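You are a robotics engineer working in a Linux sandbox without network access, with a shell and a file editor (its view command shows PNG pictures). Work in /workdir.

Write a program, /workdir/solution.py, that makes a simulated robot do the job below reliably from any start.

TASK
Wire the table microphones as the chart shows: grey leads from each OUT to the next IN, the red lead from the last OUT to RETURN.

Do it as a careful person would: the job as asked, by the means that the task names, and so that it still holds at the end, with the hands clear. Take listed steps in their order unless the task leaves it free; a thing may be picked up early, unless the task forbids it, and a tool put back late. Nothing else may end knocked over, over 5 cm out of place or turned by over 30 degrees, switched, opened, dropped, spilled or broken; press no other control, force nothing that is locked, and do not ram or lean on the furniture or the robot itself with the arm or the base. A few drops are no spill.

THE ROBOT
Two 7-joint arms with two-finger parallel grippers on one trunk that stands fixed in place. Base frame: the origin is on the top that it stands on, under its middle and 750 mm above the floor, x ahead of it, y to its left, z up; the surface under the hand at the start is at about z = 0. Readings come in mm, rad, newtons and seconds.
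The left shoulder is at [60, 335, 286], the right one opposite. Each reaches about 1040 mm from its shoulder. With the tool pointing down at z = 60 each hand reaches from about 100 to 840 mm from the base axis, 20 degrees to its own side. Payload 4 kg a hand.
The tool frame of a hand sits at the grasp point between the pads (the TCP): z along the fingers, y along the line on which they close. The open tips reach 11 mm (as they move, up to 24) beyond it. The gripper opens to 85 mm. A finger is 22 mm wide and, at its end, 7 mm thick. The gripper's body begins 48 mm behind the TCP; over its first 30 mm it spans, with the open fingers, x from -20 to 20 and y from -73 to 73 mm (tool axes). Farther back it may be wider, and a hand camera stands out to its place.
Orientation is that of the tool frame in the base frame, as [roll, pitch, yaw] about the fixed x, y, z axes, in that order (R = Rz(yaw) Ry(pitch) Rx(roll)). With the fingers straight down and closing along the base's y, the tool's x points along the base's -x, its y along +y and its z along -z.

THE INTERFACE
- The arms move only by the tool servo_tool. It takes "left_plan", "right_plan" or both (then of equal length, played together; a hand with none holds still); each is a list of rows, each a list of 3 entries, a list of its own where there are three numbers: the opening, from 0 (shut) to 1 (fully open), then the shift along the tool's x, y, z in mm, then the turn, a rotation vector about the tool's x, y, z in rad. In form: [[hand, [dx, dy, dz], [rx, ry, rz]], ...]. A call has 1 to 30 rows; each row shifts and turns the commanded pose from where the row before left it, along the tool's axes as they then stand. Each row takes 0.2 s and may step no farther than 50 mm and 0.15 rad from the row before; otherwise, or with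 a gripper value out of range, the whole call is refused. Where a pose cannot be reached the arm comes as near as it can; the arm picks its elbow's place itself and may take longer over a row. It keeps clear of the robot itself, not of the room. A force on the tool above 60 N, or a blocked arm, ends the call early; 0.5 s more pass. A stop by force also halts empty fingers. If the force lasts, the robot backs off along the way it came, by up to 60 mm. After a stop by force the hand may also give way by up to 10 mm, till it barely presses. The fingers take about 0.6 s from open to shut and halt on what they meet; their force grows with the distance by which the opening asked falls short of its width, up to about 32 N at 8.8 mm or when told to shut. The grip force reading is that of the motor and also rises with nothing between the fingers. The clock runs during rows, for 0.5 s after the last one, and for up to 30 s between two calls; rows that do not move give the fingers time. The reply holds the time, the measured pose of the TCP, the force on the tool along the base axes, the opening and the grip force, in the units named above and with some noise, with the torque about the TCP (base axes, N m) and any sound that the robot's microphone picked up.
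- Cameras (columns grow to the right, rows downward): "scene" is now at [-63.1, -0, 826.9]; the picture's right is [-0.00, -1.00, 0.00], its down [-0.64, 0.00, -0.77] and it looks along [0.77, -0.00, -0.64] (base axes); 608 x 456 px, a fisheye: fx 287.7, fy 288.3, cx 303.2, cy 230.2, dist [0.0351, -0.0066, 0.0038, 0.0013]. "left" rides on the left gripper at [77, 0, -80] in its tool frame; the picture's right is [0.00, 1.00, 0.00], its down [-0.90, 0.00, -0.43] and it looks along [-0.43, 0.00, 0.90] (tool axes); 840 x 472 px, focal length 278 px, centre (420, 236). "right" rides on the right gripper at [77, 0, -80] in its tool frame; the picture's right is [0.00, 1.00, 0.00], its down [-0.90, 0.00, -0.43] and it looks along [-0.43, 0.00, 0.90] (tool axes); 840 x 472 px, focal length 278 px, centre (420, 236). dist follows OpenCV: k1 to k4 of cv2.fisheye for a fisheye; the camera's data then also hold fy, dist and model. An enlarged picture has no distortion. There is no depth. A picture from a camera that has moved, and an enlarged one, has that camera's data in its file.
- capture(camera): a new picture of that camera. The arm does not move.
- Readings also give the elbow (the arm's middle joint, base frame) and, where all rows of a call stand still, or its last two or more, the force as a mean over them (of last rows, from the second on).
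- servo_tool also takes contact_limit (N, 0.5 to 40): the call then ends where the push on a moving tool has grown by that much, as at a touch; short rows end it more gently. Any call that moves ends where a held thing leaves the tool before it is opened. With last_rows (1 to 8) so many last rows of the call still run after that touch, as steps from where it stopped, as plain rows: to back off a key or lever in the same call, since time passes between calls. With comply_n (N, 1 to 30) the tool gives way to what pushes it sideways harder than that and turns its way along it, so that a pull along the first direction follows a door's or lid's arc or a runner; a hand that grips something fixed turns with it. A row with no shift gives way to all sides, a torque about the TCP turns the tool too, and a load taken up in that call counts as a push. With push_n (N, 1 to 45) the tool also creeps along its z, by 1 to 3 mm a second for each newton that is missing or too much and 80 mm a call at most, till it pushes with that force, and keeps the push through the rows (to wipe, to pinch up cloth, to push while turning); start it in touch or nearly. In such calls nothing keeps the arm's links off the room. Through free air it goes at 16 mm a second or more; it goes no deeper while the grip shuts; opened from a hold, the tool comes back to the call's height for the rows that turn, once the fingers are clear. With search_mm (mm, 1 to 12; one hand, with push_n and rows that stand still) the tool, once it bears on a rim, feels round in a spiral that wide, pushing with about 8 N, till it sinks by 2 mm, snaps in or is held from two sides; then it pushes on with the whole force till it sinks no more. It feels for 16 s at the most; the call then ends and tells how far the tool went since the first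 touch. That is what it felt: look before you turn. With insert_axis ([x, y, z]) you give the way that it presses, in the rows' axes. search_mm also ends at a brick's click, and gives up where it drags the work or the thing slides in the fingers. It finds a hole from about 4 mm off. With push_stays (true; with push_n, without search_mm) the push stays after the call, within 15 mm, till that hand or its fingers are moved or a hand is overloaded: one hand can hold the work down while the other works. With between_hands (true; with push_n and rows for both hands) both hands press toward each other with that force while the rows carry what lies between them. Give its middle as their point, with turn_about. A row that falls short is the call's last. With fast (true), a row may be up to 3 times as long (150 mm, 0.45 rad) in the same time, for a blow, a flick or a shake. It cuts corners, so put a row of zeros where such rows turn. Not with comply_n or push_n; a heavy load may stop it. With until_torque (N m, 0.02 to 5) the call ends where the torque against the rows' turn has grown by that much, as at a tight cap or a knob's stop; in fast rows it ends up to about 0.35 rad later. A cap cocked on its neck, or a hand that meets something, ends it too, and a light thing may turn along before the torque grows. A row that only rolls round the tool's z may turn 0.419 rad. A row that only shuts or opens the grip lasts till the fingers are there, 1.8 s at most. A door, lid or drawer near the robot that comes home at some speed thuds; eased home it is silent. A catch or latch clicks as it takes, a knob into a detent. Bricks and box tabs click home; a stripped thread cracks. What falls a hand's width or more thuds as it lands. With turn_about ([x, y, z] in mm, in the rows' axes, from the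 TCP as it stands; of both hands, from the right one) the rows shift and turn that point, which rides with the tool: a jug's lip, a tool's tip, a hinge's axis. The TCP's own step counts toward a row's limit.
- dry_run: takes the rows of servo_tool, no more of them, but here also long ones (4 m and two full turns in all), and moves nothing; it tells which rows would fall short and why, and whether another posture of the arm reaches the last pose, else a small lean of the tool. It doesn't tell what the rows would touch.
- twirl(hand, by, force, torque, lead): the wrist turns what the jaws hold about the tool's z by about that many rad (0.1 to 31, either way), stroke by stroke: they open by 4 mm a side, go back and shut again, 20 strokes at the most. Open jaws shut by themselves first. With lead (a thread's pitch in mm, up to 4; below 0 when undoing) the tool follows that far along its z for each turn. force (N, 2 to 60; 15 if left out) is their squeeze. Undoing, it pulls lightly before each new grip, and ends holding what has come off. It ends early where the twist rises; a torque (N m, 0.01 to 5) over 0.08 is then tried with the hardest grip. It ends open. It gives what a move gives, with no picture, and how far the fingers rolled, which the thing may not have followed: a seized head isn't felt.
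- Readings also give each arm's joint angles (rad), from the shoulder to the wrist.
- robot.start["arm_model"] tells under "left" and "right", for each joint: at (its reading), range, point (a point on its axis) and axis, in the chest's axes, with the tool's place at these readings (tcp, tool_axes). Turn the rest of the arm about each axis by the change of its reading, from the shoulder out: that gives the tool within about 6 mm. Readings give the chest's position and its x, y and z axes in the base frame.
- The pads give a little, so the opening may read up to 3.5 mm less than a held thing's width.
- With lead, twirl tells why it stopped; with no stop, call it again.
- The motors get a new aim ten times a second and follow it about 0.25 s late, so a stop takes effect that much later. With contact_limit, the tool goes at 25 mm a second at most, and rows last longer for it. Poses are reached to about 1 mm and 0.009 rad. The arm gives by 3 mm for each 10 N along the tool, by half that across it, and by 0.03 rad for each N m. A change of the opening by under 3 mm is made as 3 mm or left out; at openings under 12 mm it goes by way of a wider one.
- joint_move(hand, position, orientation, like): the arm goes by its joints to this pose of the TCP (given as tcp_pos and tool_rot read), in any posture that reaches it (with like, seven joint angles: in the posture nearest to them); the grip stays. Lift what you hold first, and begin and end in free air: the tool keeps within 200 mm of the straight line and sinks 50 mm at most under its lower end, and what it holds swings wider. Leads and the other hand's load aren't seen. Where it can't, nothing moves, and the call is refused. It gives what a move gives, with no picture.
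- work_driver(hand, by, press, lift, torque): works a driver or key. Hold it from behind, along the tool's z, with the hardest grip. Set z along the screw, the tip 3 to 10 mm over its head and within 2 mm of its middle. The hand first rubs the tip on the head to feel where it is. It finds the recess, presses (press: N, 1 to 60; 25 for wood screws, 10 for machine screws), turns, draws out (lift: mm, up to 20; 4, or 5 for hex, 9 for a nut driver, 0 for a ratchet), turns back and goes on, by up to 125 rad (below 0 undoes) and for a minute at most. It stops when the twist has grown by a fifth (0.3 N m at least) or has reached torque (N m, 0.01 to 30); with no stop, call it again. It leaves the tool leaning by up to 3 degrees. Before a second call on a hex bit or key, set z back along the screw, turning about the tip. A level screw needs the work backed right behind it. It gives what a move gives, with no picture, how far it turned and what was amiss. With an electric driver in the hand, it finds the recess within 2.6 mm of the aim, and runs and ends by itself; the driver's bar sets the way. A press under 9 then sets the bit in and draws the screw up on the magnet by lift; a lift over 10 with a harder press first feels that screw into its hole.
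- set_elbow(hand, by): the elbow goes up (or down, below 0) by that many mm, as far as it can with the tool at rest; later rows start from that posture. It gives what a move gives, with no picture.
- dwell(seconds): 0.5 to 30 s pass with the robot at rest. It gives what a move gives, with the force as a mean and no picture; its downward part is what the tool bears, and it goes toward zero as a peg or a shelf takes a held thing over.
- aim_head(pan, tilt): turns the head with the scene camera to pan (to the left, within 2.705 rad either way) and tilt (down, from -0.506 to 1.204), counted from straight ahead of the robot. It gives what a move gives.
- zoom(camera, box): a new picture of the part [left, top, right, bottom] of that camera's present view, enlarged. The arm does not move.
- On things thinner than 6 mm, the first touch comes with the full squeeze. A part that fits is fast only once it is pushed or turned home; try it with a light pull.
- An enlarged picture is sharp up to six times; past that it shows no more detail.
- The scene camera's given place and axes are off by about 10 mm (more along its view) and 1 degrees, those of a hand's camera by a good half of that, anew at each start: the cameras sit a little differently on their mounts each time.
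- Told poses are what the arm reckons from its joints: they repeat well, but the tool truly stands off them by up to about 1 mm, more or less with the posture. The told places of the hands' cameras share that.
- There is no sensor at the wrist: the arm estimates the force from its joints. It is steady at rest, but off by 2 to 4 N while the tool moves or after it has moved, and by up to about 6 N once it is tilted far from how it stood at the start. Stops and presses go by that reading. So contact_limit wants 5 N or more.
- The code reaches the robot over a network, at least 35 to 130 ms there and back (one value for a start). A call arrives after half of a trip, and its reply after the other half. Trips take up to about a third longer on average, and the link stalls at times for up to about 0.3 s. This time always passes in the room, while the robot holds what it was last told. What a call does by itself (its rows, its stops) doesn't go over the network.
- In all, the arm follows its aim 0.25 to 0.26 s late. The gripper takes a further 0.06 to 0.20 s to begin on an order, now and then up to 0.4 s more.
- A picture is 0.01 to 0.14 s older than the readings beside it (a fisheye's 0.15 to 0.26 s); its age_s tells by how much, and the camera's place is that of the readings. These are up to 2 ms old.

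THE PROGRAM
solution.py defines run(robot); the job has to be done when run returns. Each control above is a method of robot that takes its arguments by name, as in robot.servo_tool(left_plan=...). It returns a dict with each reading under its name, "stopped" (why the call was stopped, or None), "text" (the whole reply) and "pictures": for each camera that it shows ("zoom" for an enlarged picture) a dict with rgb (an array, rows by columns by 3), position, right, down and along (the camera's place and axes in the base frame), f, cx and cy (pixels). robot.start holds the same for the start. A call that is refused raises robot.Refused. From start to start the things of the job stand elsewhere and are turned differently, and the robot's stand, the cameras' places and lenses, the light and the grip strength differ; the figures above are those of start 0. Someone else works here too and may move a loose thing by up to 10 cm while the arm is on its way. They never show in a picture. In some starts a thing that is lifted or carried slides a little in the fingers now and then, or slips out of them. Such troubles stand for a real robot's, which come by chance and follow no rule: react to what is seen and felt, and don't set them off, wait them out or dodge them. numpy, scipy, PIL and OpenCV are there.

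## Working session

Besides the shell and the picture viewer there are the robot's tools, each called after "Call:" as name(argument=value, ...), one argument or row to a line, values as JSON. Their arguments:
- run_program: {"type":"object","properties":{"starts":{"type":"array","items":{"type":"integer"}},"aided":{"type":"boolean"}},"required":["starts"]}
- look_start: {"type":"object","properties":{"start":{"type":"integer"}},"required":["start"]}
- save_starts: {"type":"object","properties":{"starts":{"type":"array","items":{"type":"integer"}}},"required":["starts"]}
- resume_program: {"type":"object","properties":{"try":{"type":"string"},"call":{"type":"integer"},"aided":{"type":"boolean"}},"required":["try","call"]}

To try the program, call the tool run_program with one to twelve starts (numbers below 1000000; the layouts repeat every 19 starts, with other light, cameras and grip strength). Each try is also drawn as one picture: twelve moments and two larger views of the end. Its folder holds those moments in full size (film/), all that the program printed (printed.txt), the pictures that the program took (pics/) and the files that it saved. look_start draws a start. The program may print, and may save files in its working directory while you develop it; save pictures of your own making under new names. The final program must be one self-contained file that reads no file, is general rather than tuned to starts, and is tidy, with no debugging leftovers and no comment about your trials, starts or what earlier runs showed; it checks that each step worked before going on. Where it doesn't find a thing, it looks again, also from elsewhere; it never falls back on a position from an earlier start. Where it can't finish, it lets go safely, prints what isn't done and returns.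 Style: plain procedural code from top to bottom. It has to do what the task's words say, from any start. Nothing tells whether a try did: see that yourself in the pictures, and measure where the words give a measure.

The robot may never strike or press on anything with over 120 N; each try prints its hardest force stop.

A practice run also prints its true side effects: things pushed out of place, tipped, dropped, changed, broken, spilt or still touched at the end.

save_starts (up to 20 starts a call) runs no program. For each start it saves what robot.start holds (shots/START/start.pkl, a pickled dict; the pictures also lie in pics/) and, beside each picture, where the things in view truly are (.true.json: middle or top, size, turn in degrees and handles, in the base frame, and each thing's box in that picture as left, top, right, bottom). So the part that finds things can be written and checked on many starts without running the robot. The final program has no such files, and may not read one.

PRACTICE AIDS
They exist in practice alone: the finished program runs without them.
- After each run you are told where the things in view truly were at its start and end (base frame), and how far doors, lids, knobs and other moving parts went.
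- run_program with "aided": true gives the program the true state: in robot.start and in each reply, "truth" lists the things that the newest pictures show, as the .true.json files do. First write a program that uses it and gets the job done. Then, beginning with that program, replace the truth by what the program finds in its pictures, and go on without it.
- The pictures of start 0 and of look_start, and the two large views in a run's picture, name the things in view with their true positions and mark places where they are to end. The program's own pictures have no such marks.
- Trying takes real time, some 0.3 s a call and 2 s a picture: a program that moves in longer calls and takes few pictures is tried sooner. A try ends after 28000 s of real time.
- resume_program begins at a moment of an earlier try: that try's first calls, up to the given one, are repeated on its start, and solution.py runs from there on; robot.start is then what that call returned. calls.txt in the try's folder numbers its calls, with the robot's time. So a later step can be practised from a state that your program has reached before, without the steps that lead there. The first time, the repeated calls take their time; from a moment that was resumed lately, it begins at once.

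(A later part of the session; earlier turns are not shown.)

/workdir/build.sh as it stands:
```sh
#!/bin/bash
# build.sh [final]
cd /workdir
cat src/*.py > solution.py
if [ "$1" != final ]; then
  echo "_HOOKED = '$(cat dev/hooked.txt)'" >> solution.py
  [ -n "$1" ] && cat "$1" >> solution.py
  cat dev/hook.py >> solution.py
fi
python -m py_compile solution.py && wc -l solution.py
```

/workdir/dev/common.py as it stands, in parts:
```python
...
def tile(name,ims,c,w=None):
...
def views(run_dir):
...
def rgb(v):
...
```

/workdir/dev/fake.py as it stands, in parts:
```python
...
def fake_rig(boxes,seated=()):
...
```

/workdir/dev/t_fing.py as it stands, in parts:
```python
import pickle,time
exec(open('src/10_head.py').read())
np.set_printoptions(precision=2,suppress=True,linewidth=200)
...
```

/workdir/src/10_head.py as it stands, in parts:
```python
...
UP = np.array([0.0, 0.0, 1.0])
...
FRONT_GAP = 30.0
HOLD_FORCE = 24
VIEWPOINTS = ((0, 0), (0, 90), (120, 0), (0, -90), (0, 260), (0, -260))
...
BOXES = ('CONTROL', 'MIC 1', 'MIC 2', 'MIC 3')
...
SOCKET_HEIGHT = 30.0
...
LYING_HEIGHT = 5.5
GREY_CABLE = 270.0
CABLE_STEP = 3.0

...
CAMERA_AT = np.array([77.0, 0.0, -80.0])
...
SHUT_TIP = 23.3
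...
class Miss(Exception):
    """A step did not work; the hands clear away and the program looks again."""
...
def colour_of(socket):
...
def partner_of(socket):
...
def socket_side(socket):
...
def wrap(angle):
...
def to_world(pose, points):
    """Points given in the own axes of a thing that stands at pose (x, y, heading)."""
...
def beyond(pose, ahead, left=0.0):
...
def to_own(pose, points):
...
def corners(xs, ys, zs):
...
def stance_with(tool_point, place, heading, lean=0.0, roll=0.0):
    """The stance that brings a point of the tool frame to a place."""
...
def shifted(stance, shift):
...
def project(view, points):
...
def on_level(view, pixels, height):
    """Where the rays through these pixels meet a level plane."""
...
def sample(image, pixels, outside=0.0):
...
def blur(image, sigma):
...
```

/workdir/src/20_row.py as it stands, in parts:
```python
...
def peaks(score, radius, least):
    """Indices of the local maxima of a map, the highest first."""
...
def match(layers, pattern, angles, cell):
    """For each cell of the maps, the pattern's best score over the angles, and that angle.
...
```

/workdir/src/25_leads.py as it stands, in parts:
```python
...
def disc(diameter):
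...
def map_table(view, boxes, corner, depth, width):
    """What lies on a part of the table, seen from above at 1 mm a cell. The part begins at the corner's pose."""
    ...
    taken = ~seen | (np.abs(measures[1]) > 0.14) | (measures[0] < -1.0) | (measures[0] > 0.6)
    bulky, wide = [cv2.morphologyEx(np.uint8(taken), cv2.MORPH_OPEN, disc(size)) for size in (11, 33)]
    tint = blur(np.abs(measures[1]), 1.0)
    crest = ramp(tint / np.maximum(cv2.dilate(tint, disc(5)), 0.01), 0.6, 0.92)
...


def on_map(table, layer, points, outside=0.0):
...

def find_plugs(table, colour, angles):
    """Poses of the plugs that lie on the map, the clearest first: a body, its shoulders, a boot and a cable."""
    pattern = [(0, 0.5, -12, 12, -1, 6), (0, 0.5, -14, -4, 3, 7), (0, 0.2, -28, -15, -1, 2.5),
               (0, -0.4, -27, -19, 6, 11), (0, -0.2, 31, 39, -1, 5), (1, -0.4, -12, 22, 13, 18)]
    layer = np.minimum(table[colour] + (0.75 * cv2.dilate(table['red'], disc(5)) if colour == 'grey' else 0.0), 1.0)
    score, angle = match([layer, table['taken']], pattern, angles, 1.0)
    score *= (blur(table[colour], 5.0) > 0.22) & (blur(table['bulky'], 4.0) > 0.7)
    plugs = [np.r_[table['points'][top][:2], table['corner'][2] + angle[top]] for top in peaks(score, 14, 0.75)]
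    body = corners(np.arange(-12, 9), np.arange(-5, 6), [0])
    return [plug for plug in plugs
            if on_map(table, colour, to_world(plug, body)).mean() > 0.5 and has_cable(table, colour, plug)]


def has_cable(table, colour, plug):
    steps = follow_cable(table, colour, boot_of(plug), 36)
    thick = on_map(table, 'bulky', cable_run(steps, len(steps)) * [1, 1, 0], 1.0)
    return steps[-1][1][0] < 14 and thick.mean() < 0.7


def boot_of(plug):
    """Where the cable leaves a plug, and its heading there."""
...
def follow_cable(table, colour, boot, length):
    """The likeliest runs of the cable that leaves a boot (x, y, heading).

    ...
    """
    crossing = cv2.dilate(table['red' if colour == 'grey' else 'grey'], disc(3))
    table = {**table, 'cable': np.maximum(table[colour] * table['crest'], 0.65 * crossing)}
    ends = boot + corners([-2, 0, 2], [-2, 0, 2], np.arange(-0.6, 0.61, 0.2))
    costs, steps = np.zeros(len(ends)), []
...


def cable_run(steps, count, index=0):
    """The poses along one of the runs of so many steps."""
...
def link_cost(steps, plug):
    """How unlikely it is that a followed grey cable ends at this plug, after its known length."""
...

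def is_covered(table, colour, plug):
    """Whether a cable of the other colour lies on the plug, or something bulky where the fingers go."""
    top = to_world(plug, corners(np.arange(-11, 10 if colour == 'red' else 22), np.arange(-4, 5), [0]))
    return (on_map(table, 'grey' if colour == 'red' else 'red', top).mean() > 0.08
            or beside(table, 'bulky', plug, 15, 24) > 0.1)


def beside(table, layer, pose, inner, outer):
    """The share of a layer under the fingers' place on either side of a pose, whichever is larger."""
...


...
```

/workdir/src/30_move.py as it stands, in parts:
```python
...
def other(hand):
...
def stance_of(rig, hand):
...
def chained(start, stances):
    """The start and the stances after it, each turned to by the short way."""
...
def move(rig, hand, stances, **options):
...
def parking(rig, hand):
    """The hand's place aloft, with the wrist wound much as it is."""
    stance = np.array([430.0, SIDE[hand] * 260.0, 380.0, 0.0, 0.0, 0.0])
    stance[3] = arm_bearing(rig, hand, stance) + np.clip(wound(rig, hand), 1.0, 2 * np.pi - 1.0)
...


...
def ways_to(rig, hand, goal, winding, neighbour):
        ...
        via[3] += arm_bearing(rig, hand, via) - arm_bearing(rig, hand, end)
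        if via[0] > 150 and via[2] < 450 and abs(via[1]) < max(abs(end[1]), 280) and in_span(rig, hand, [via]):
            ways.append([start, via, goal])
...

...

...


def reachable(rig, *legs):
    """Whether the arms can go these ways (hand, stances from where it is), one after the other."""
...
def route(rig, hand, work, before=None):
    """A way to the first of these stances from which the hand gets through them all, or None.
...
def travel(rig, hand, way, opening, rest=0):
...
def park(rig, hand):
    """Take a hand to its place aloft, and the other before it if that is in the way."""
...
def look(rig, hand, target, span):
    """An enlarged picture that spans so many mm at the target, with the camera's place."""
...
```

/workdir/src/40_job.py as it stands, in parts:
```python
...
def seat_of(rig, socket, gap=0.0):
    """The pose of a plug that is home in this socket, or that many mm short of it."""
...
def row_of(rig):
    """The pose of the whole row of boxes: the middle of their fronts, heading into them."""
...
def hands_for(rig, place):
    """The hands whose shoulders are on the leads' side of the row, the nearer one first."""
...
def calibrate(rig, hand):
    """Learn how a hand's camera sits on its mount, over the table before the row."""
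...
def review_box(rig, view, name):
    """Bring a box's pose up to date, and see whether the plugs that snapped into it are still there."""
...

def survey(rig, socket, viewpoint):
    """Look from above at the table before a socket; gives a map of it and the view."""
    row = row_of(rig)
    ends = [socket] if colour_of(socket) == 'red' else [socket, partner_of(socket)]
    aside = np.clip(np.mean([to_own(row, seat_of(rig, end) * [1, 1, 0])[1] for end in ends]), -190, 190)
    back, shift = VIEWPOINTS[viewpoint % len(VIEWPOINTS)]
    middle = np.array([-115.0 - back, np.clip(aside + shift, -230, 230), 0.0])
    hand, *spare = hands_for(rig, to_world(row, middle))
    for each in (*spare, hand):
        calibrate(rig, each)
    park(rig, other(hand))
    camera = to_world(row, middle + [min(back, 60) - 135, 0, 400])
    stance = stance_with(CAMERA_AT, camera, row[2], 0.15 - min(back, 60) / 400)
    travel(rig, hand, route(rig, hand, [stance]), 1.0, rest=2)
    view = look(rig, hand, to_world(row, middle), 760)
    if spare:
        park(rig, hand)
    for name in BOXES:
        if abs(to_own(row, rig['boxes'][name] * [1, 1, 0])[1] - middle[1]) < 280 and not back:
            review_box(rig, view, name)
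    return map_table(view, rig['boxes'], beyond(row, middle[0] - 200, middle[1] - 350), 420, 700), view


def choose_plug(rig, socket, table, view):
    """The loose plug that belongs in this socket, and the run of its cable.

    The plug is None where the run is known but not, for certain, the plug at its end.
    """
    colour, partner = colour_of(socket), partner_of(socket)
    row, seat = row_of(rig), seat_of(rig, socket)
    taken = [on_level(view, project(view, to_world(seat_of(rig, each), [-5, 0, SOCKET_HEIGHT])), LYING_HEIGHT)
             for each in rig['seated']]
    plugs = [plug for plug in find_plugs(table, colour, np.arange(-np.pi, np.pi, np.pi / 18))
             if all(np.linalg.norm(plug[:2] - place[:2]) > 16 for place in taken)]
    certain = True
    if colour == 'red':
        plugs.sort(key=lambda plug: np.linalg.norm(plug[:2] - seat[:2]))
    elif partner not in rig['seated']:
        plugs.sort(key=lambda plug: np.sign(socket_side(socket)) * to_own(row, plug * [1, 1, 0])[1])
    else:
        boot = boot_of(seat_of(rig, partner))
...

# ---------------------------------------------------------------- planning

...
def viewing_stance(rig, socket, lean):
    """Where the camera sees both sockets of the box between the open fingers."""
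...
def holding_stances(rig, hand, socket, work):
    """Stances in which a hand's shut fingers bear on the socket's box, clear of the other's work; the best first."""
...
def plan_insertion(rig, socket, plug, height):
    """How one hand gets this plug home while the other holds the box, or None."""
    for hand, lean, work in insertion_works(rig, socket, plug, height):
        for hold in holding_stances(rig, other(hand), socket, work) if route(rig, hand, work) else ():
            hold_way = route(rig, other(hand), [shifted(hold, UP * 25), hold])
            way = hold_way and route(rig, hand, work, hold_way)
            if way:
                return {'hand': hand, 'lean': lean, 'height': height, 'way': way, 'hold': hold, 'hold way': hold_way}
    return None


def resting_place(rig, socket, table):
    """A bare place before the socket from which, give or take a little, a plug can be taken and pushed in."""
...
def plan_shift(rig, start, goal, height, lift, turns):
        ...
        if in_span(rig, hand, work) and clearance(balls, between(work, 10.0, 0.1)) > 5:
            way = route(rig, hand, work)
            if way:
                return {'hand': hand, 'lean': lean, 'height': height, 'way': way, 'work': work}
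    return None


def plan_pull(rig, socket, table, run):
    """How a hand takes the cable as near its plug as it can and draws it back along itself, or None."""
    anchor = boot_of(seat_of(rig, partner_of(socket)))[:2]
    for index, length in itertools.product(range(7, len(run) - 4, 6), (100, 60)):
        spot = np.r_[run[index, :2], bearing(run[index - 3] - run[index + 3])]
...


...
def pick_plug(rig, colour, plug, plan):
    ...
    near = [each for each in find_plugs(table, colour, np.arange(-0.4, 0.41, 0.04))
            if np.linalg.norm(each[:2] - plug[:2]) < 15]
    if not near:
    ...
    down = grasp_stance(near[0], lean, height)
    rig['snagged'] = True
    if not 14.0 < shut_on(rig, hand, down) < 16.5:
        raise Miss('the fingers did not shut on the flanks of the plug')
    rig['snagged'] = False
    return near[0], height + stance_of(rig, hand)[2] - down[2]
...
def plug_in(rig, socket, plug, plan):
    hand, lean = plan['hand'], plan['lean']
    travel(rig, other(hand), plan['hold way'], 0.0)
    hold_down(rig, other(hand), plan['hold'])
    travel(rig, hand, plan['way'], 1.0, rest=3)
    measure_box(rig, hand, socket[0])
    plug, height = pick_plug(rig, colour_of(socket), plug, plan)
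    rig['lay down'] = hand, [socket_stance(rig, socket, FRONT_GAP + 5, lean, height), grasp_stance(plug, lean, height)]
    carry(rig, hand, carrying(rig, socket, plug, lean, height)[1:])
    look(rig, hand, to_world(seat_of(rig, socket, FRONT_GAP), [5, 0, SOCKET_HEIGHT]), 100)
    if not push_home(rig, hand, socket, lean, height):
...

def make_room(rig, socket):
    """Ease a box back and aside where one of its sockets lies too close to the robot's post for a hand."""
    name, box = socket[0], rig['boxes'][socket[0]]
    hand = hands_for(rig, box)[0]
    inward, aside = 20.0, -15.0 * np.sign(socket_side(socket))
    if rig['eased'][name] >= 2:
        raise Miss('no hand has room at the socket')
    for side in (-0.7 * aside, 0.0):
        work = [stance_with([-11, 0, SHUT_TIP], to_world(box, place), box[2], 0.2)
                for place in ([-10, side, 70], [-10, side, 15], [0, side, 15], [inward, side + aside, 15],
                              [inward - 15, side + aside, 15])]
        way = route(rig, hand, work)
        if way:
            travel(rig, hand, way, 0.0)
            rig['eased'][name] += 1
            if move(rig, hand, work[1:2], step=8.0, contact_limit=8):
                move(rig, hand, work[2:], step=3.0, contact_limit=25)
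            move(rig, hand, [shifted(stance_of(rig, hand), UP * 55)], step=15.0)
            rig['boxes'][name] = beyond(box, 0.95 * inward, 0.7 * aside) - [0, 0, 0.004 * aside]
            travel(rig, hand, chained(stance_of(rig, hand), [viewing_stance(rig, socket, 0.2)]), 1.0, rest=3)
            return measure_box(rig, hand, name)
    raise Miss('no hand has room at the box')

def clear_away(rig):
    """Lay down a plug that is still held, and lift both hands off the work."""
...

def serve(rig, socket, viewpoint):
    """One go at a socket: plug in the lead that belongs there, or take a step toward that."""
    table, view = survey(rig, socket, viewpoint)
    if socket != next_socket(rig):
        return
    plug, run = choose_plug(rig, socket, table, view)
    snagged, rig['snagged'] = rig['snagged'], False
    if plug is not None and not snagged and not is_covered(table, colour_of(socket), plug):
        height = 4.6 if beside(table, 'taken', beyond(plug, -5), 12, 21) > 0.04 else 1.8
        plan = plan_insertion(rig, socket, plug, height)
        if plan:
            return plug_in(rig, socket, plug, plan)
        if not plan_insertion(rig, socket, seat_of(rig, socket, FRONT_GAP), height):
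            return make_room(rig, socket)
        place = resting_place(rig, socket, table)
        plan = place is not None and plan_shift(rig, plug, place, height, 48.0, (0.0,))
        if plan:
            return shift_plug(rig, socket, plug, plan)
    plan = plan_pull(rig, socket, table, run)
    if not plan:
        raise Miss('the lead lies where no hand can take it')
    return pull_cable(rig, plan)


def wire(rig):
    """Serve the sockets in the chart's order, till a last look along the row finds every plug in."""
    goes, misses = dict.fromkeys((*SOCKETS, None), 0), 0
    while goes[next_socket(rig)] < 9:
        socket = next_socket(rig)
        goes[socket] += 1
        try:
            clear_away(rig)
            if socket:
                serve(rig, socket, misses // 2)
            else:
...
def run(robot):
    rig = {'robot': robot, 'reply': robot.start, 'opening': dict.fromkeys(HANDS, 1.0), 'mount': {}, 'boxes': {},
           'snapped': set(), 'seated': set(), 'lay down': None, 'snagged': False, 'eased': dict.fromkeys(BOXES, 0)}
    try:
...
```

```bash
cd /workdir && python - <<'EOF'
def edit(p,pairs):
    s=open(p).read()
    for a,b in pairs:
        assert s.count(a)==1,(s.count(a),a)
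        s=s.replace(a,b)
    open(p,'w').write(s)
def swap(p,start,end,new):
    s=open(p).read(); a=s.index(start); b=s.index(end,a); open(p,'w').write(s[:a]+new+s[b:])
open('dev/ed.py','w').write('''def edit(p,pairs):
    p='/workdir/src/'+p; s=open(p).read()
    for a,b in pairs:
        assert s.count(a)==1,(s.count(a),a)
        s=s.replace(a,b)
    open(p,'w').write(s)
def swap(p,start,end,new):
    p='/workdir/src/'+p; s=open(p).read(); a=s.index(start); b=s.index(end,a); open(p,'w').write(s[:a]+new+s[b:])
''')
edit('src/10_head.py',[('HOLD_FORCE = 24','HOLD_FORCE = 36')])
edit('src/30_move.py',[('260.0, 380.0, 0.0','260.0, 440.0, 0.0'),('via[2] < 450','via[2] < 470')])
edit('src/25_leads.py',[
('''    layer = np.minimum(table[colour] + (0.75 * cv2.dilate(table['red'], disc(5)) if colour == 'grey' else 0.0), 1.0)
''','''    layer = np.minimum(table[colour] + 0.75 * crossing(table, colour, 5), 1.0)
'''),
('''def find_plugs(table, colour, angles):
''','''def crossing(table, colour, width):
    """Where a lead of the other colour may hide one of this colour."""
    return cv2.dilate(table['red' if colour == 'grey' else 'grey'], disc(width))


def find_plugs(table, colour, angles):
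'''),
('''    crossing = cv2.dilate(table['red' if colour == 'grey' else 'grey'], disc(3))
    table = {**table, 'cable': np.maximum(table[colour] * table['crest'], 0.65 * crossing)}
''','''    table = {**table, 'cable': np.maximum(table[colour] * table['crest'], 0.65 * crossing(table, colour, 3))}
'''),
('''    steps = follow_cable(table, colour, boot_of(plug), 36)
    thick = on_map(table, 'bulky', cable_run(steps, len(steps)) * [1, 1, 0], 1.0)
    return steps[-1][1][0] < 14 and thick.mean() < 0.7
''','''    steps = follow_cable(table, colour, boot_of(plug), 48)
    run = cable_run(steps, len(steps)) * [1, 1, 0]
    return (steps[-1][1][0] < 18 and on_map(table, colour, run).mean() > 0.35
            and on_map(table, 'bulky', run, 1.0).mean() < 0.7)
''')])
swap('src/40_job.py','def survey(','# ---------------------------------------------------------------- planning','''def survey(rig, socket, viewpoint):
    """Look from above at the table before a socket; gives a map of it and the view."""
    row = row_of(rig)
    ends = [socket] if colour_of(socket) == 'red' else [socket, partner_of(socket)]
    aside = np.clip(np.mean([to_own(row, seat_of(rig, end) * [1, 1, 0])[1] for end in ends]), -190, 190)
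    back, shift = VIEWPOINTS[viewpoint % len(VIEWPOINTS)]
    middle = np.array([-115.0 - back, np.clip(aside + shift, -230, 230), 0.0])
    camera = to_world(row, middle + [min(back, 60) - 135, 0, 400])
    stance = stance_with(CAMERA_AT, camera, row[2], 0.15 - min(back, 60) / 400)
    *spare, hand = hands_for(rig, stance)
    for each in (*spare, hand):
        calibrate(rig, each)
    park(rig, other(hand))
    way = route(rig, hand, [stance])
    if way is None:
        park(rig, hand)
    travel(rig, hand, way or route(rig, hand, [stance]), 1.0, rest=2)
    view = look(rig, hand, to_world(row, middle), 760)
    if spare:
        park(rig, hand)
    for name in BOXES:
        if abs(to_own(row, rig['boxes'][name] * [1, 1, 0])[1] - middle[1]) < 280 and not back:
            review_box(rig, view, name)
    return map_table(view, rig['boxes'], beyond(row, middle[0] - 200, middle[1] - 350), 420, 700), view


def spare_link(table, plug, others):
    """How unlikely it is that a grey plug is joined to any of the others."""
    steps = follow_cable(table, 'grey', boot_of(plug), GREY_CABLE + 30)
    return min([link_cost(steps, each) for each in others] + [50.0])


def choose_plug(rig, socket, table, view):
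    """The loose plug that belongs in this socket, the run of its cable, and whether the choice is beyond doubt.

    The plug is None where the run is seen but not the plug at its end.
    """
    colour, partner = colour_of(socket), partner_of(socket)
    row, seat = row_of(rig), seat_of(rig, socket)
    taken = [on_level(view, project(view, to_world(seat_of(rig, each), [-5, 0, SOCKET_HEIGHT])), LYING_HEIGHT)
             for each in rig['seated']]
    plugs = [plug for plug in find_plugs(table, colour, np.arange(-np.pi, np.pi, np.pi / 18))
             if all(np.linalg.norm(plug[:2] - place[:2]) > 16 for place in taken)]
    lead = np.inf
    if colour == 'red':
        plugs.sort(key=lambda plug: np.linalg.norm(plug[:2] - seat[:2]))
    elif partner not in rig['seated']:
        plugs.sort(key=lambda plug: np.sign(socket_side(socket)) * to_own(row, plug * [1, 1, 0])[1])
    else:
        boot = boot_of(seat_of(rig, partner))
        boot[:2] = on_level(view, project(view, np.r_[boot[:2], SOCKET_HEIGHT]), LYING_HEIGHT)[:2]
        steps = follow_cable(table, colour, boot, GREY_CABLE + 30)
        plugs.sort(key=lambda plug: link_cost(steps, plug))
        costs = [link_cost(steps, plug) for plug in plugs] + [np.inf, np.inf]
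        count = int(GREY_CABLE / CABLE_STEP) - 8
        if costs[0] > steps[count - 1][1][0] + 25 or costs[0] > 60:
            if steps[count - 1][1][0] > 35:
                raise Miss('the lead could not be followed')
            return None, cable_run(steps, count)[::-1] + [0, 0, np.pi], False
        lead = costs[1] - costs[0]
        if lead < 15:
            lead += spare_link(table, plugs[0], plugs[2:]) - spare_link(table, plugs[1], plugs[2:])
            plugs[0] = plugs[0 if lead > 0 else 1]
    if not plugs:
        raise Miss(f'no loose {colour} plug is in sight')
    steps = follow_cable(table, colour, boot_of(plugs[0]), 260 if colour == 'red' else 100)
    return plugs[0], cable_run(steps, len(steps)), abs(lead) > 8


''')
edit('src/40_job.py',[
('''        for hold in holding_stances(rig, other(hand), socket, work) if route(rig, hand, work) else ():
            hold_way = route(rig, other(hand), [shifted(hold, UP * 25), hold])
            way = hold_way and route(rig, hand, work, hold_way)
            if way:
''','''        way = route(rig, hand, work)
        for hold in holding_stances(rig, other(hand), socket, work) if way else ():
            hold_way = route(rig, other(hand), [shifted(hold, UP * 25), hold], way)
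            if hold_way and reachable(rig, (hand, way), (other(hand), [*hold_way, shifted(hold_way[-1], -UP * 25)]),
                                      (hand, chained(way[-1], work[1:]))):
'''),
('def plan_pull(rig, socket, table, run):','def plan_pull(rig, socket, table, run, lengths):'),
('range(7, len(run) - 4, 6), (100, 60))','range(7, len(run) - 4, 6), lengths)'),
('''    travel(rig, other(hand), plan['hold way'], 0.0)
    hold_down(rig, other(hand), plan['hold'])
    travel(rig, hand, plan['way'], 1.0, rest=3)
    measure_box(rig, hand, socket[0])
''','''    travel(rig, hand, plan['way'], 1.0, rest=3)
    measure_box(rig, hand, socket[0])
    travel(rig, other(hand), plan['hold way'], 0.0)
    hold_down(rig, other(hand), plan['hold'])
    measure_box(rig, hand, socket[0])
'''),
("serve(rig, socket, misses // 2)","serve(rig, socket, misses)"),
("goes[next_socket(rig)] < 9","goes[next_socket(rig)] < 12"),
("'snagged': False, 'eased'","'snagged': False, 'doubts': 0, 'eased'"),
])
swap('src/40_job.py','def make_room(','def clear_away(','''def make_room(rig, socket):
    """Ease a box round a little where one of its sockets lies too close to the robot's post for a hand."""
    name, box = socket[0], rig['boxes'][socket[0]]
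    hand, inner = hands_for(rig, box)[0], -np.sign(socket_side(socket))
    stroke = (28.0, 14.0, 0.0)[rig['eased'][name]]
    work = [stance_with([-11, 0, SHUT_TIP], to_world(box, [depth, inner * side, height]), box[2], 0.2)
            for depth, side, height in ((-10, 50, 90), (-10, 50, 46), (0, 50, 46), (stroke, 50 + stroke / 3, 46),
                                        (stroke - 12, 50 + stroke / 3, 46), (stroke - 12, 50 + stroke / 3, 90))]
    way = route(rig, hand, work) if stroke else None
    travel(rig, hand, way, 0.0)
    rig['eased'][name] += 1
    if not move(rig, hand, work[1:2], step=8.0, contact_limit=8) or not move(rig, hand, work[2:4], step=3.0,
                                                                             contact_limit=25):
        raise Miss(f'{name} did not give way')
    move(rig, hand, work[4:], step=15.0)
    rig['boxes'][name] = beyond(box, 0.67 * stroke, 0.35 * inner * stroke) - [0, 0, inner * stroke / 165]
    travel(rig, hand, chained(stance_of(rig, hand), [viewing_stance(rig, socket, 0.2)]), 1.0, rest=3)
    measure_box(rig, hand, name)


''')
swap('src/40_job.py','def serve(','def wire(','''def serve(rig, socket, viewpoint):
    """One go at a socket: plug in the lead that belongs there, or take a step toward that."""
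    table, view = survey(rig, socket, viewpoint)
    if socket != next_socket(rig):
        return None
    plug, run, certain = choose_plug(rig, socket, table, view)
    snagged, rig['snagged'] = rig['snagged'], False
    lengths = (55,)
    if plug is not None and not snagged and not is_covered(table, colour_of(socket), plug):
        height = 4.6 if beside(table, 'taken', beyond(plug, -5), 12, 21) > 0.04 else 1.8
        rig['doubts'] = 0 if certain else rig['doubts'] + 1
        plan = rig['doubts'] not in (1, 2) and plan_insertion(rig, socket, plug, height)
        if plan:
            return plug_in(rig, socket, plug, plan)
        front = seat_of(rig, socket, FRONT_GAP)
        if np.linalg.norm(front[:2]) < 140 and not plan_insertion(rig, socket, front, height):
            return make_room(rig, socket)
        place = resting_place(rig, socket, table)
        plan = place is not None and plan_shift(rig, plug, place, height, 48.0, (0.0,))
        if plan:
            return shift_plug(rig, socket, plug, plan)
        if place is None:
            raise Miss('no hand has room at the socket')
        lengths = (100, 55)
    plan = plan_pull(rig, socket, table, run, lengths)
    if not plan:
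        raise Miss('the lead lies where no hand can take it')
    return pull_cable(rig, plan)


''')
EOF
cat > dev/t_ch.py <<'EOF'
exec(open('/workdir/dev/fake.py').read())
# replay choose_plug on the survey views of runs
_sl=spare_link
def spare_link(*a):
    r=_sl(*a); print('   spare %.1f'%r,end=''); return r
for run in sys.argv[1:]:
    run,*sel=run.split(':')
    V=views('/workdir/runs/'+run); print(run)
    for i,v in enumerate(V):
        if v['tag']!='survey' or (sel and str(i) not in sel): continue
        rgb(v); rig=fake_rig(v['boxes'],v['seated']); sock=next_socket(rig)
        if not sock: continue
        row=row_of(rig); m=to_own(row,v['target'])
        table=map_table(v,rig['boxes'],beyond(row,m[0]-200,m[1]-350),420,700)
        P=find_plugs(table,colour_of(sock),np.arange(-np.pi,np.pi,np.pi/18))
        try:
            p,r,c=choose_plug(rig,sock,table,v)
            print(' ',i,*sock,len(P),p if p is None else p.round(1),c,'' if p is None or not is_covered(table,colour_of(sock),p) else 'covered')
        except Miss as e: print(' ',i,*sock,len(P),e)
EOF
python dev/t_ch.py 022_start16 022_start10:36:37:38:40 022_start11 022_start2 2>&1 | cut -c1-100
```

```text
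022_start16
  0 CONTROL OUT 6 [634.6  51.4  -1.3] True 
  1 CONTROL OUT 6 [633.6  50.9  -1.3] True 
  2 CONTROL OUT 5 [634.4  51.1  -1.3] True 
  3 CONTROL OUT 5 [634.7  51.3  -1.3] True 
  4 CONTROL OUT 6 [635.1  50.3  -1.3] True 
  8 MIC 1 IN 5 [548.2  27.2  -1.5] True 
  12 MIC 1 OUT 4 [461.5  62.5  -0.8] True 
   spare 10.6   spare 5.9  16 MIC 2 IN 3 [391.6 -15.6  -1.2] True 
   spare 10.3   spare 6.1  17 MIC 2 IN 3 [391.9 -16.5  -1.2] True 
   spare 9.8   spare 5.2  18 MIC 2 IN 3 [391.  -14.6  -1.2] True 
   spare 9.1   spare 4.7  19 MIC 2 IN 3 [391.2 -15.6  -1.2] False 
   spare 9.2   spare 5.4  20 MIC 2 IN 3 [392.  -15.5  -1.2] False 
   spare 9.3   spare 5.1  21 MIC 2 IN 3 [393.  -15.5  -1. ] False 
   spare 9.5   spare 5.9  22 MIC 2 IN 3 [391.  -15.6  -1.2] False 
   spare 10.6   spare 5.6  23 MIC 2 IN 3 [390.9 -16.1  -1.2] True 
   spare 50.0   spare 50.0  24 MIC 2 IN 2 [388.9 -14.4  -1.2] False 
022_start10
  36 MIC 3 OUT 0 no loose red plug is in sight
  37 MIC 3 OUT 0 no loose red plug is in sight
  38 MIC 3 OUT 1 [160.3  -0.7   4.9] True 
  40 MIC 3 OUT 0 no loose red plug is in sight
022_start11
  0 CONTROL OUT 6 [282.7 167.5   0.1] True 
  4 MIC 1 IN 5 [317.8  59.5  -0.5] True 
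  8 MIC 1 OUT 4 [331.9   9.7  -0. ] True 
  12 MIC 2 IN 3 [345.6 -95.1  -0.3] True 
  16 MIC 2 OUT 2 [ 332.  -132.3   -0.2] True 
  20 MIC 3 IN 1 [ 321.3 -234.6   -0.3] True 
  24 MIC 3 OUT 1 [ 369.5 -298.4   -0.2] True 
  28 CONTROL RETURN 1 [416.8 334.4  -0. ] True covered
  29 CONTROL RETURN 1 [316.8 347.7   0.2] True 
022_start2
  0 CONTROL OUT 5 [280.  237.9   0.4] True 
  4 MIC 1 IN 4 [365.9 102.8   0.2] True 
  8 MIC 1 OUT 4 [315.1  61.3   0.2] True covered
  9 MIC 1 OUT 4 [223.8 105.4   0.2] True 
  13 MIC 2 IN 3 [292.1 -78.8  -0.5] True 
  17 MIC 2 OUT 2 [ 254.3 -152.6   -0. ] True 
  21 MIC 3 IN 1 [ 259.6 -274.7   -1.1] True 
  25 MIC 3 OUT 1 [ 417.5 -416.5   -0. ] True covered
  26 MIC 3 OUT 1 [ 317.4 -424.4   -0.2] True 
  27 MIC 3 OUT 1 [ 215.5 -414.2   -0.5] True 
  29 MIC 3 OUT 1 [ 215.8 -413.6   -0.5] True 
  30 MIC 3 OUT 0 no loose red plug is in sight
  31 MIC 3 OUT 0 no loose red plug is in sight
  32 MIC 3 OUT 0 no loose red plug is in sight
  33 MIC 3 OUT 0 no loose red plug is in sight
  34 MIC 3 OUT 1 [ 181.2 -340.9   -1. ] True 
```

```bash
cd /workdir && cat > dev/v_map.py <<'EOF'
exec(open('/workdir/dev/fake.py').read())
ims=[]
for a in sys.argv[1:]:
    run,i,*c=a.split(':'); v=views('/workdir/runs/'+run)[int(i)]; rgb(v); rig=fake_rig(v['boxes'],v['seated']); sock=next_socket(rig); col=colour_of(sock)
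    row=row_of(rig); m=to_own(row,v['target'])
    table=map_table(v,rig['boxes'],beyond(row,m[0]-200,m[1]-350),420,700)
    top=sample(v['rgb'],project(v,table['points']))
    lay=np.uint8(np.dstack([table['red'],table['grey'],0.5*table['taken']+0.5*table['bulky']])*255)
    if c:
        q=to_own(table['corner'],[float(c[0]),float(c[1]),0]).astype(int); sl=np.s_[max(q[0]-70,0):q[0]+50,max(q[1]-60,0):q[1]+60]
        pattern = [(0, 0.5, -12, 12, -1, 6), (0, 0.5, -14, -4, 3, 7), (0, 0.2, -28, -15, -1, 2.5),(0, -0.4, -27, -19, 6, 11), (0, -0.2, 31, 39, -1, 5), (1, -0.4, -12, 22, 13, 18)]
        sc,an=match([np.minimum(table[col]+.75*crossing(table,col,5),1),table['taken']],pattern,np.arange(-np.pi,np.pi,np.pi/18),1.0)
        k=np.unravel_index(sc[sl].argmax(),sc[sl].shape); p=np.r_[table['points'][sl][k][:2],table['corner'][2]+an[sl][k]]
        print(a,'score',sc[sl].max(),p,'blur',blur(table[col],5.)[sl][k],blur(table['bulky'],4.)[sl][k],'body',on_map(table,col,to_world(p,corners(np.arange(-12,9),np.arange(-5,6),[0]))).mean(),has_cable(table,col,p),is_covered(table,col,p))
        top,lay=[cv2.resize(x[sl],None,fx=3,fy=3) for x in (top,lay)]
    ims+=[top,lay]
tile('/tmp/v.png',ims,4 if c else 2)
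EOF
python dev/v_map.py 022_start10:36:160:0 022_start10:38:160:0 022_start10:40:160:0 022_start2:30:180:-340
```

```text
022_start10:36:160:0 score 0.92791814 [158.37   1.32   1.54] blur 0.48239747 0.4789655 body 0.5078634 False True
022_start10:38:160:0 score 0.97214717 [160.31  -0.73   4.86] blur 0.7712429 0.9326873 body 0.9791838 True False
022_start10:40:160:0 score 0.96691775 [156.63   1.59   4.7 ] blur 0.3533258 0.24494995 body 0.4095515 True True
022_start2:30:180:-340 score 1.1815479 [ 162.53 -386.02   -0.86] blur 0.8684953 0.9711849 body 1.0 False False
```

View /tmp/v.png

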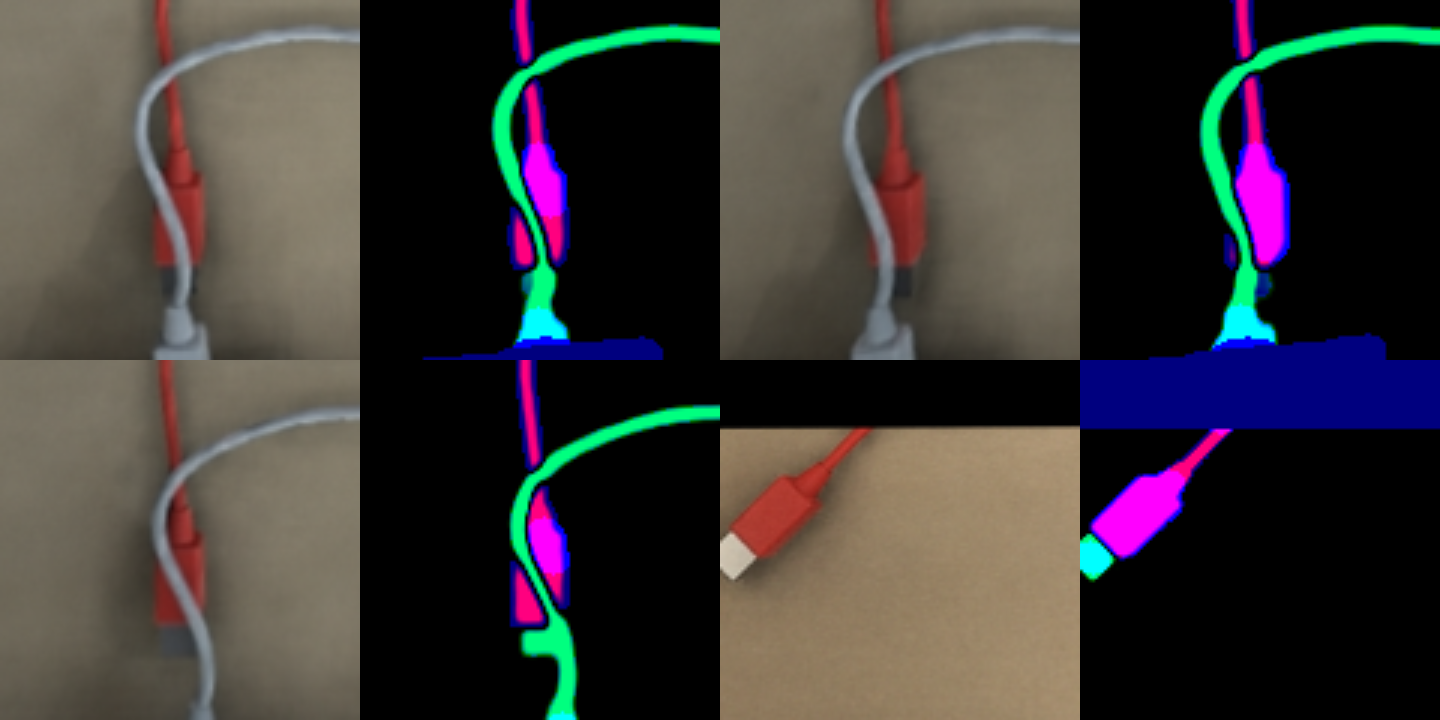

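```bash
cd /workdir && python - <<'EOF'
exec(open('dev/ed.py').read())
edit('25_leads.py',[
('''    bulky, wide = [cv2.morphologyEx(np.uint8(taken), cv2.MORPH_OPEN, disc(size)) for size in (11, 33)]
''','''    seam = (cv2.dilate(grey, disc(5)) > 0.5) & (cv2.dilate(red, disc(5)) > 0.5)
    bulky, wide = [cv2.morphologyEx(np.uint8(taken | seam), cv2.MORPH_OPEN, disc(size)) for size in (11, 33)]
'''),
('''    layer = np.minimum(table[colour] + 0.75 * crossing(table, colour, 5), 1.0)
''','''    layer = np.minimum(table[colour] + (0.75 if colour == 'grey' else 0.4) * crossing(table, colour, 5), 1.0)
'''),
('''    return [plug for plug in plugs
            if on_map(table, colour, to_world(plug, body)).mean() > 0.5 and has_cable(table, colour, plug)]
''','''    return [plug for plug in plugs if on_map(table, colour, to_world(plug, body)).mean() > OWN_COLOUR[colour]
            and has_cable(table, colour, plug)]
''')])
swap('25_leads.py','def is_covered(','def beside(','''def is_covered(table, colour, plug):
    """Whether the red cable lies on a grey plug, or a grey one, which may hang in the air, near a red plug."""
    if colour == 'grey':
        return on_map(table, 'red', to_world(plug, corners(np.arange(-11, 22), np.arange(-4, 5), [0]))).mean() > 0.08
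    return on_map(table, 'grey', to_world(plug, corners(np.arange(-16, 8), np.arange(-20, 21), [0]))).mean() > 0.03


''')
edit('10_head.py',[("GREY_CABLE = 270.0\n","OWN_COLOUR = {'grey': 0.5, 'red': 0.3}\nGREY_CABLE = 270.0\n")])
edit('40_job.py',[
('''    snagged, rig['snagged'] = rig['snagged'], False
    lengths = (55,)
    if plug is not None and not snagged and not is_covered(table, colour_of(socket), plug):
''','''    snagged, rig['snagged'] = rig['snagged'], False
    lengths = (55,)
    if not (plug is None or snagged or is_covered(table, colour_of(socket), plug)
            or beside(table, 'bulky', plug, 15, 24) > 0.1):
'''),
('''    rig['snagged'] = True
    if not 14.0''','''    rig['snagged'] = True
    if is_covered(table, colour, near[0]):
        raise Miss('another lead lies over the plug')
    if not 14.0''')])
EOF
python dev/v_map.py 022_start10:36:160:0 022_start10:37:160:0 022_start10:38:160:0 022_start10:40:160:0 022_start10:44:160:0; cat dev/t_sur.py | head -50
```

```text
022_start10:36:160:0 score 0.92791814 [158.37   1.32   1.54] blur 0.48239747 0.94373316 body 0.5078634 False True
022_start10:37:160:0 score 0.91559917 [159.37   1.29   1.54] blur 0.5086856 0.9648808 body 0.5511536 False True
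022_start10:38:160:0 score 0.97214717 [160.31  -0.73   4.86] blur 0.7712429 0.9818327 body 0.9791838 True True
022_start10:40:160:0 score 0.96691775 [156.63   1.59   4.7 ] blur 0.3533258 0.90588945 body 0.4095515 True True
022_start10:44:160:0 score 0.9631384 [156.83  -6.03  -1.73] blur 0.3916961 0.97645813 body 0.44471806 True True
exec(open('/workdir/dev/common.py').read())
import time
ims=[]
for f in sorted(glob.glob('runs/01[12]_start*/log.pkl')):
    s=int(f.split('start')[1].split('/')[0]); D=pickle.load(open(f,'rb')); B,P=truth(s)
    V=[l['view'] for l in D['log'] if l['tag']=='survey']
    boxes=dict(D['boxes']); out=[]; t0=time.time()
    for n,v in zip(BOXES,(V[0],V[0],V[1],V[1])):
        b=find_box(v,n,boxes[n])
        if b is None: out.append('none'); continue
        c=fit_box(v,n,b); boxes[n]=b if c is None else c
        ref=B.get(n,boxes[n])
        g=lambda b:'None' if b is None else '%.0f,%.0f,%.0f'%(*to_own(ref,[*b[:2],0])[:2],np.degrees(wrap(b[2]-ref[2])))
        out.append(g(b)+'/'+g(c))
    for v,side in zip(V[:2],(170,-170)):
        corner=np.r_[to_world(D['row'],[-340,side-340,0])[:2],D['row'][2]]
        T=map_table(v,boxes,corner,420,680)
        im=np.uint8(np.dstack([T['red']*255,T['grey']*200,T['bulky']*160+T['taken']*60]))
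        errs=[]
        for col in('grey','red'):
            Q=find_plugs(T,col,np.arange(-np.pi,np.pi,np.pi/18))
            for q in Q:
                t=min((p for c,p in P if c==col),key=lambda p:np.linalg.norm(p[:2]-q[:2]))
                errs.append('%.0f,%.0f,%.0f'%(*(to_own(t,[*q[:2],0])[:2]),np.degrees(wrap(q[2]-t[2]))))
                a=to_own(corner,to_world(q,[[0,0,0],[35,0,0]]))[:,1::-1].astype(int)
                cv2.arrowedLine(im,tuple(a[0]),tuple(a[1]),(255,255,255),1)
            if col=='grey':
                L=[]
                for i,q in enumerate(Q):
                    st=follow_cable(T,'grey',boot_of(q),310)
                    cs=sorted(round(link_cost(st,p)) for j,p in enumerate(Q) if j!=i)
                    p=min((p for p in Q if p is not q),key=lambda p:link_cost(st,p))
                    ln=3+3*int(np.argmin([(c+np.linalg.norm(e[:,:2]-boot_of(p)[:2],axis=1)).min() for e,c,_ in st]))
                    L.append(cs[:2])
                    for p in cable_run(st,72): cv2.circle(im,tuple(to_own(corner,[*p[:2],0])[1::-1].astype(int)),0,(255,0,255))
        print(s,len(errs),str(L).replace(' ',''))
        ims.append(im)
tile('pics/a.png',ims,4,480)
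```

```bash
cd /workdir && python - <<'EOF'
exec(open('dev/ed.py').read())
swap('25_leads.py',"    plugs = [np.r_[table['points'][top]",'def has_cable(','''    body, plugs = corners(np.arange(-12, 9), np.arange(-5, 6), [0]), []
    for top in peaks(score, 14, 0.75):
        plug = np.r_[table['points'][top][:2], table['corner'][2] + angle[top]]
        if on_map(table, colour, to_world(plug, body)).mean() > OWN_COLOUR[colour]:
            plugs += [each for each in (plug, plug + [0, 0, np.pi]) if has_cable(table, colour, each)][:1]
    return plugs


''')
edit('40_job.py',[("if np.linalg.norm(each[:2] - plug[:2]) < 15]","if np.linalg.norm(each[:2] - plug[:2]) < 15 and abs(wrap(each[2] - plug[2])) < 0.5]")])
EOF
python dev/t_ch.py 022_start16:0:1:2:3:4 022_start10 022_start6 022_start15 022_start2:0:4:8:9:25 2>&1 | awk '/^022/{printf "\n%s: ",$1; next} {$1=$1; printf "%s; ", $0}' | sed 's/MIC /M/g; s/CONTROL/C/g; s/ True//g'; ./build.sh
```

```text
022_start16: 0 C OUT 6 [634.6 51.4 -1.3]; 1 C OUT 6 [633.6 50.9 -1.3]; 2 C OUT 5 [634.4 51.1 -1.3]; 3 C OUT 5 [634.7 51.3 -1.3]; 4 C OUT 6 [635.1 50.3 -1.3]; 
022_start10: 0 C OUT 6 [594.9 32.1 -1.2]; 4 M1 IN 4 [512.9 -8.2 4.3]; 8 M1 OUT 4 [473.1 86. 4.5]; 11 M1 OUT 4 [461.4 23.6 4.5]; 15 M1 OUT 4 [461.8 22. 4.3]; 19 M1 OUT 4 [462.3 21. 4.3]; 23 M2 IN 3 [356.1 110.7 9.9]; 24 M2 IN 3 [407.6 48.7 3.5]; 28 M2 OUT 2 [296.7 71.5 4.5]; 32 M3 IN 1 [190.8 110.4 3.5]; 36 M3 OUT 1 [158.4 1.3 4.7] covered; 37 M3 OUT 1 [158.4 2.3 4.7] covered; 38 M3 OUT 1 [160.3 -1.7 4.9] covered; 40 M3 OUT 1 [157.6 -1.4 4.7] covered; 41 M3 OUT 1 [158.6 -3.4 4.7] covered; 42 M3 OUT 1 [156.7 14.6 5.1] covered; 44 M3 OUT 1 [157.8 -5. -1.6] covered; 45 M3 OUT 1 [157.8 -5. -1.6] covered; 46 M3 OUT 1 [159.8 -6. -1.6] covered; 
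022_start6: 0 C OUT 5 [617.5 28.1 4.7]; 4 M1 IN 4 [523.2 35.2 4.3]; 8 M1 OUT 4 [452.6 44.4 4.3]; 12 M2 IN 3 [337.3 62.8 3.8]; 16 M2 OUT 2 [298.3 -4.2 4.7]; 20 M3 IN 1 [207.6 0.5 4.8]; 24 M3 OUT 1 [57. 54.4 4.7]; 28 C RETURN 1 [685.7 13.4 4.8]; 
022_start15: 0 C OUT 5 [350.1 129.7 0.2]; 4 M1 IN 4 [342.3 73.5 -0.4]; 8 M1 OUT 4 [279.6 30.6 -0.2]; 12 M2 IN 3 [271.5 -84.8 -0.9]; 16 M2 OUT 2 [ 320.2 -179.8 -0.2]; 20 M3 IN 1 [ 322. -258.3 -0.4]; 24 M3 OUT 1 [ 367.5 -407.5 -0. ]; 26 M3 OUT 1 [ 337.5 -336.6 0.3]; 28 M3 OUT 1 [ 337.7 -335.3 0.3]; 
022_start2: 0 C OUT 5 [280. 237.9 0.4]; 4 M1 IN 4 [365.9 102.8 0.2]; 8 M1 OUT 4 [315.1 61.3 0.2] covered; 9 M1 OUT 4 [223.8 105.4 0.2]; 25 M3 OUT 1 [ 417.5 -416.5 -0. ]; 1291 solution.py
```

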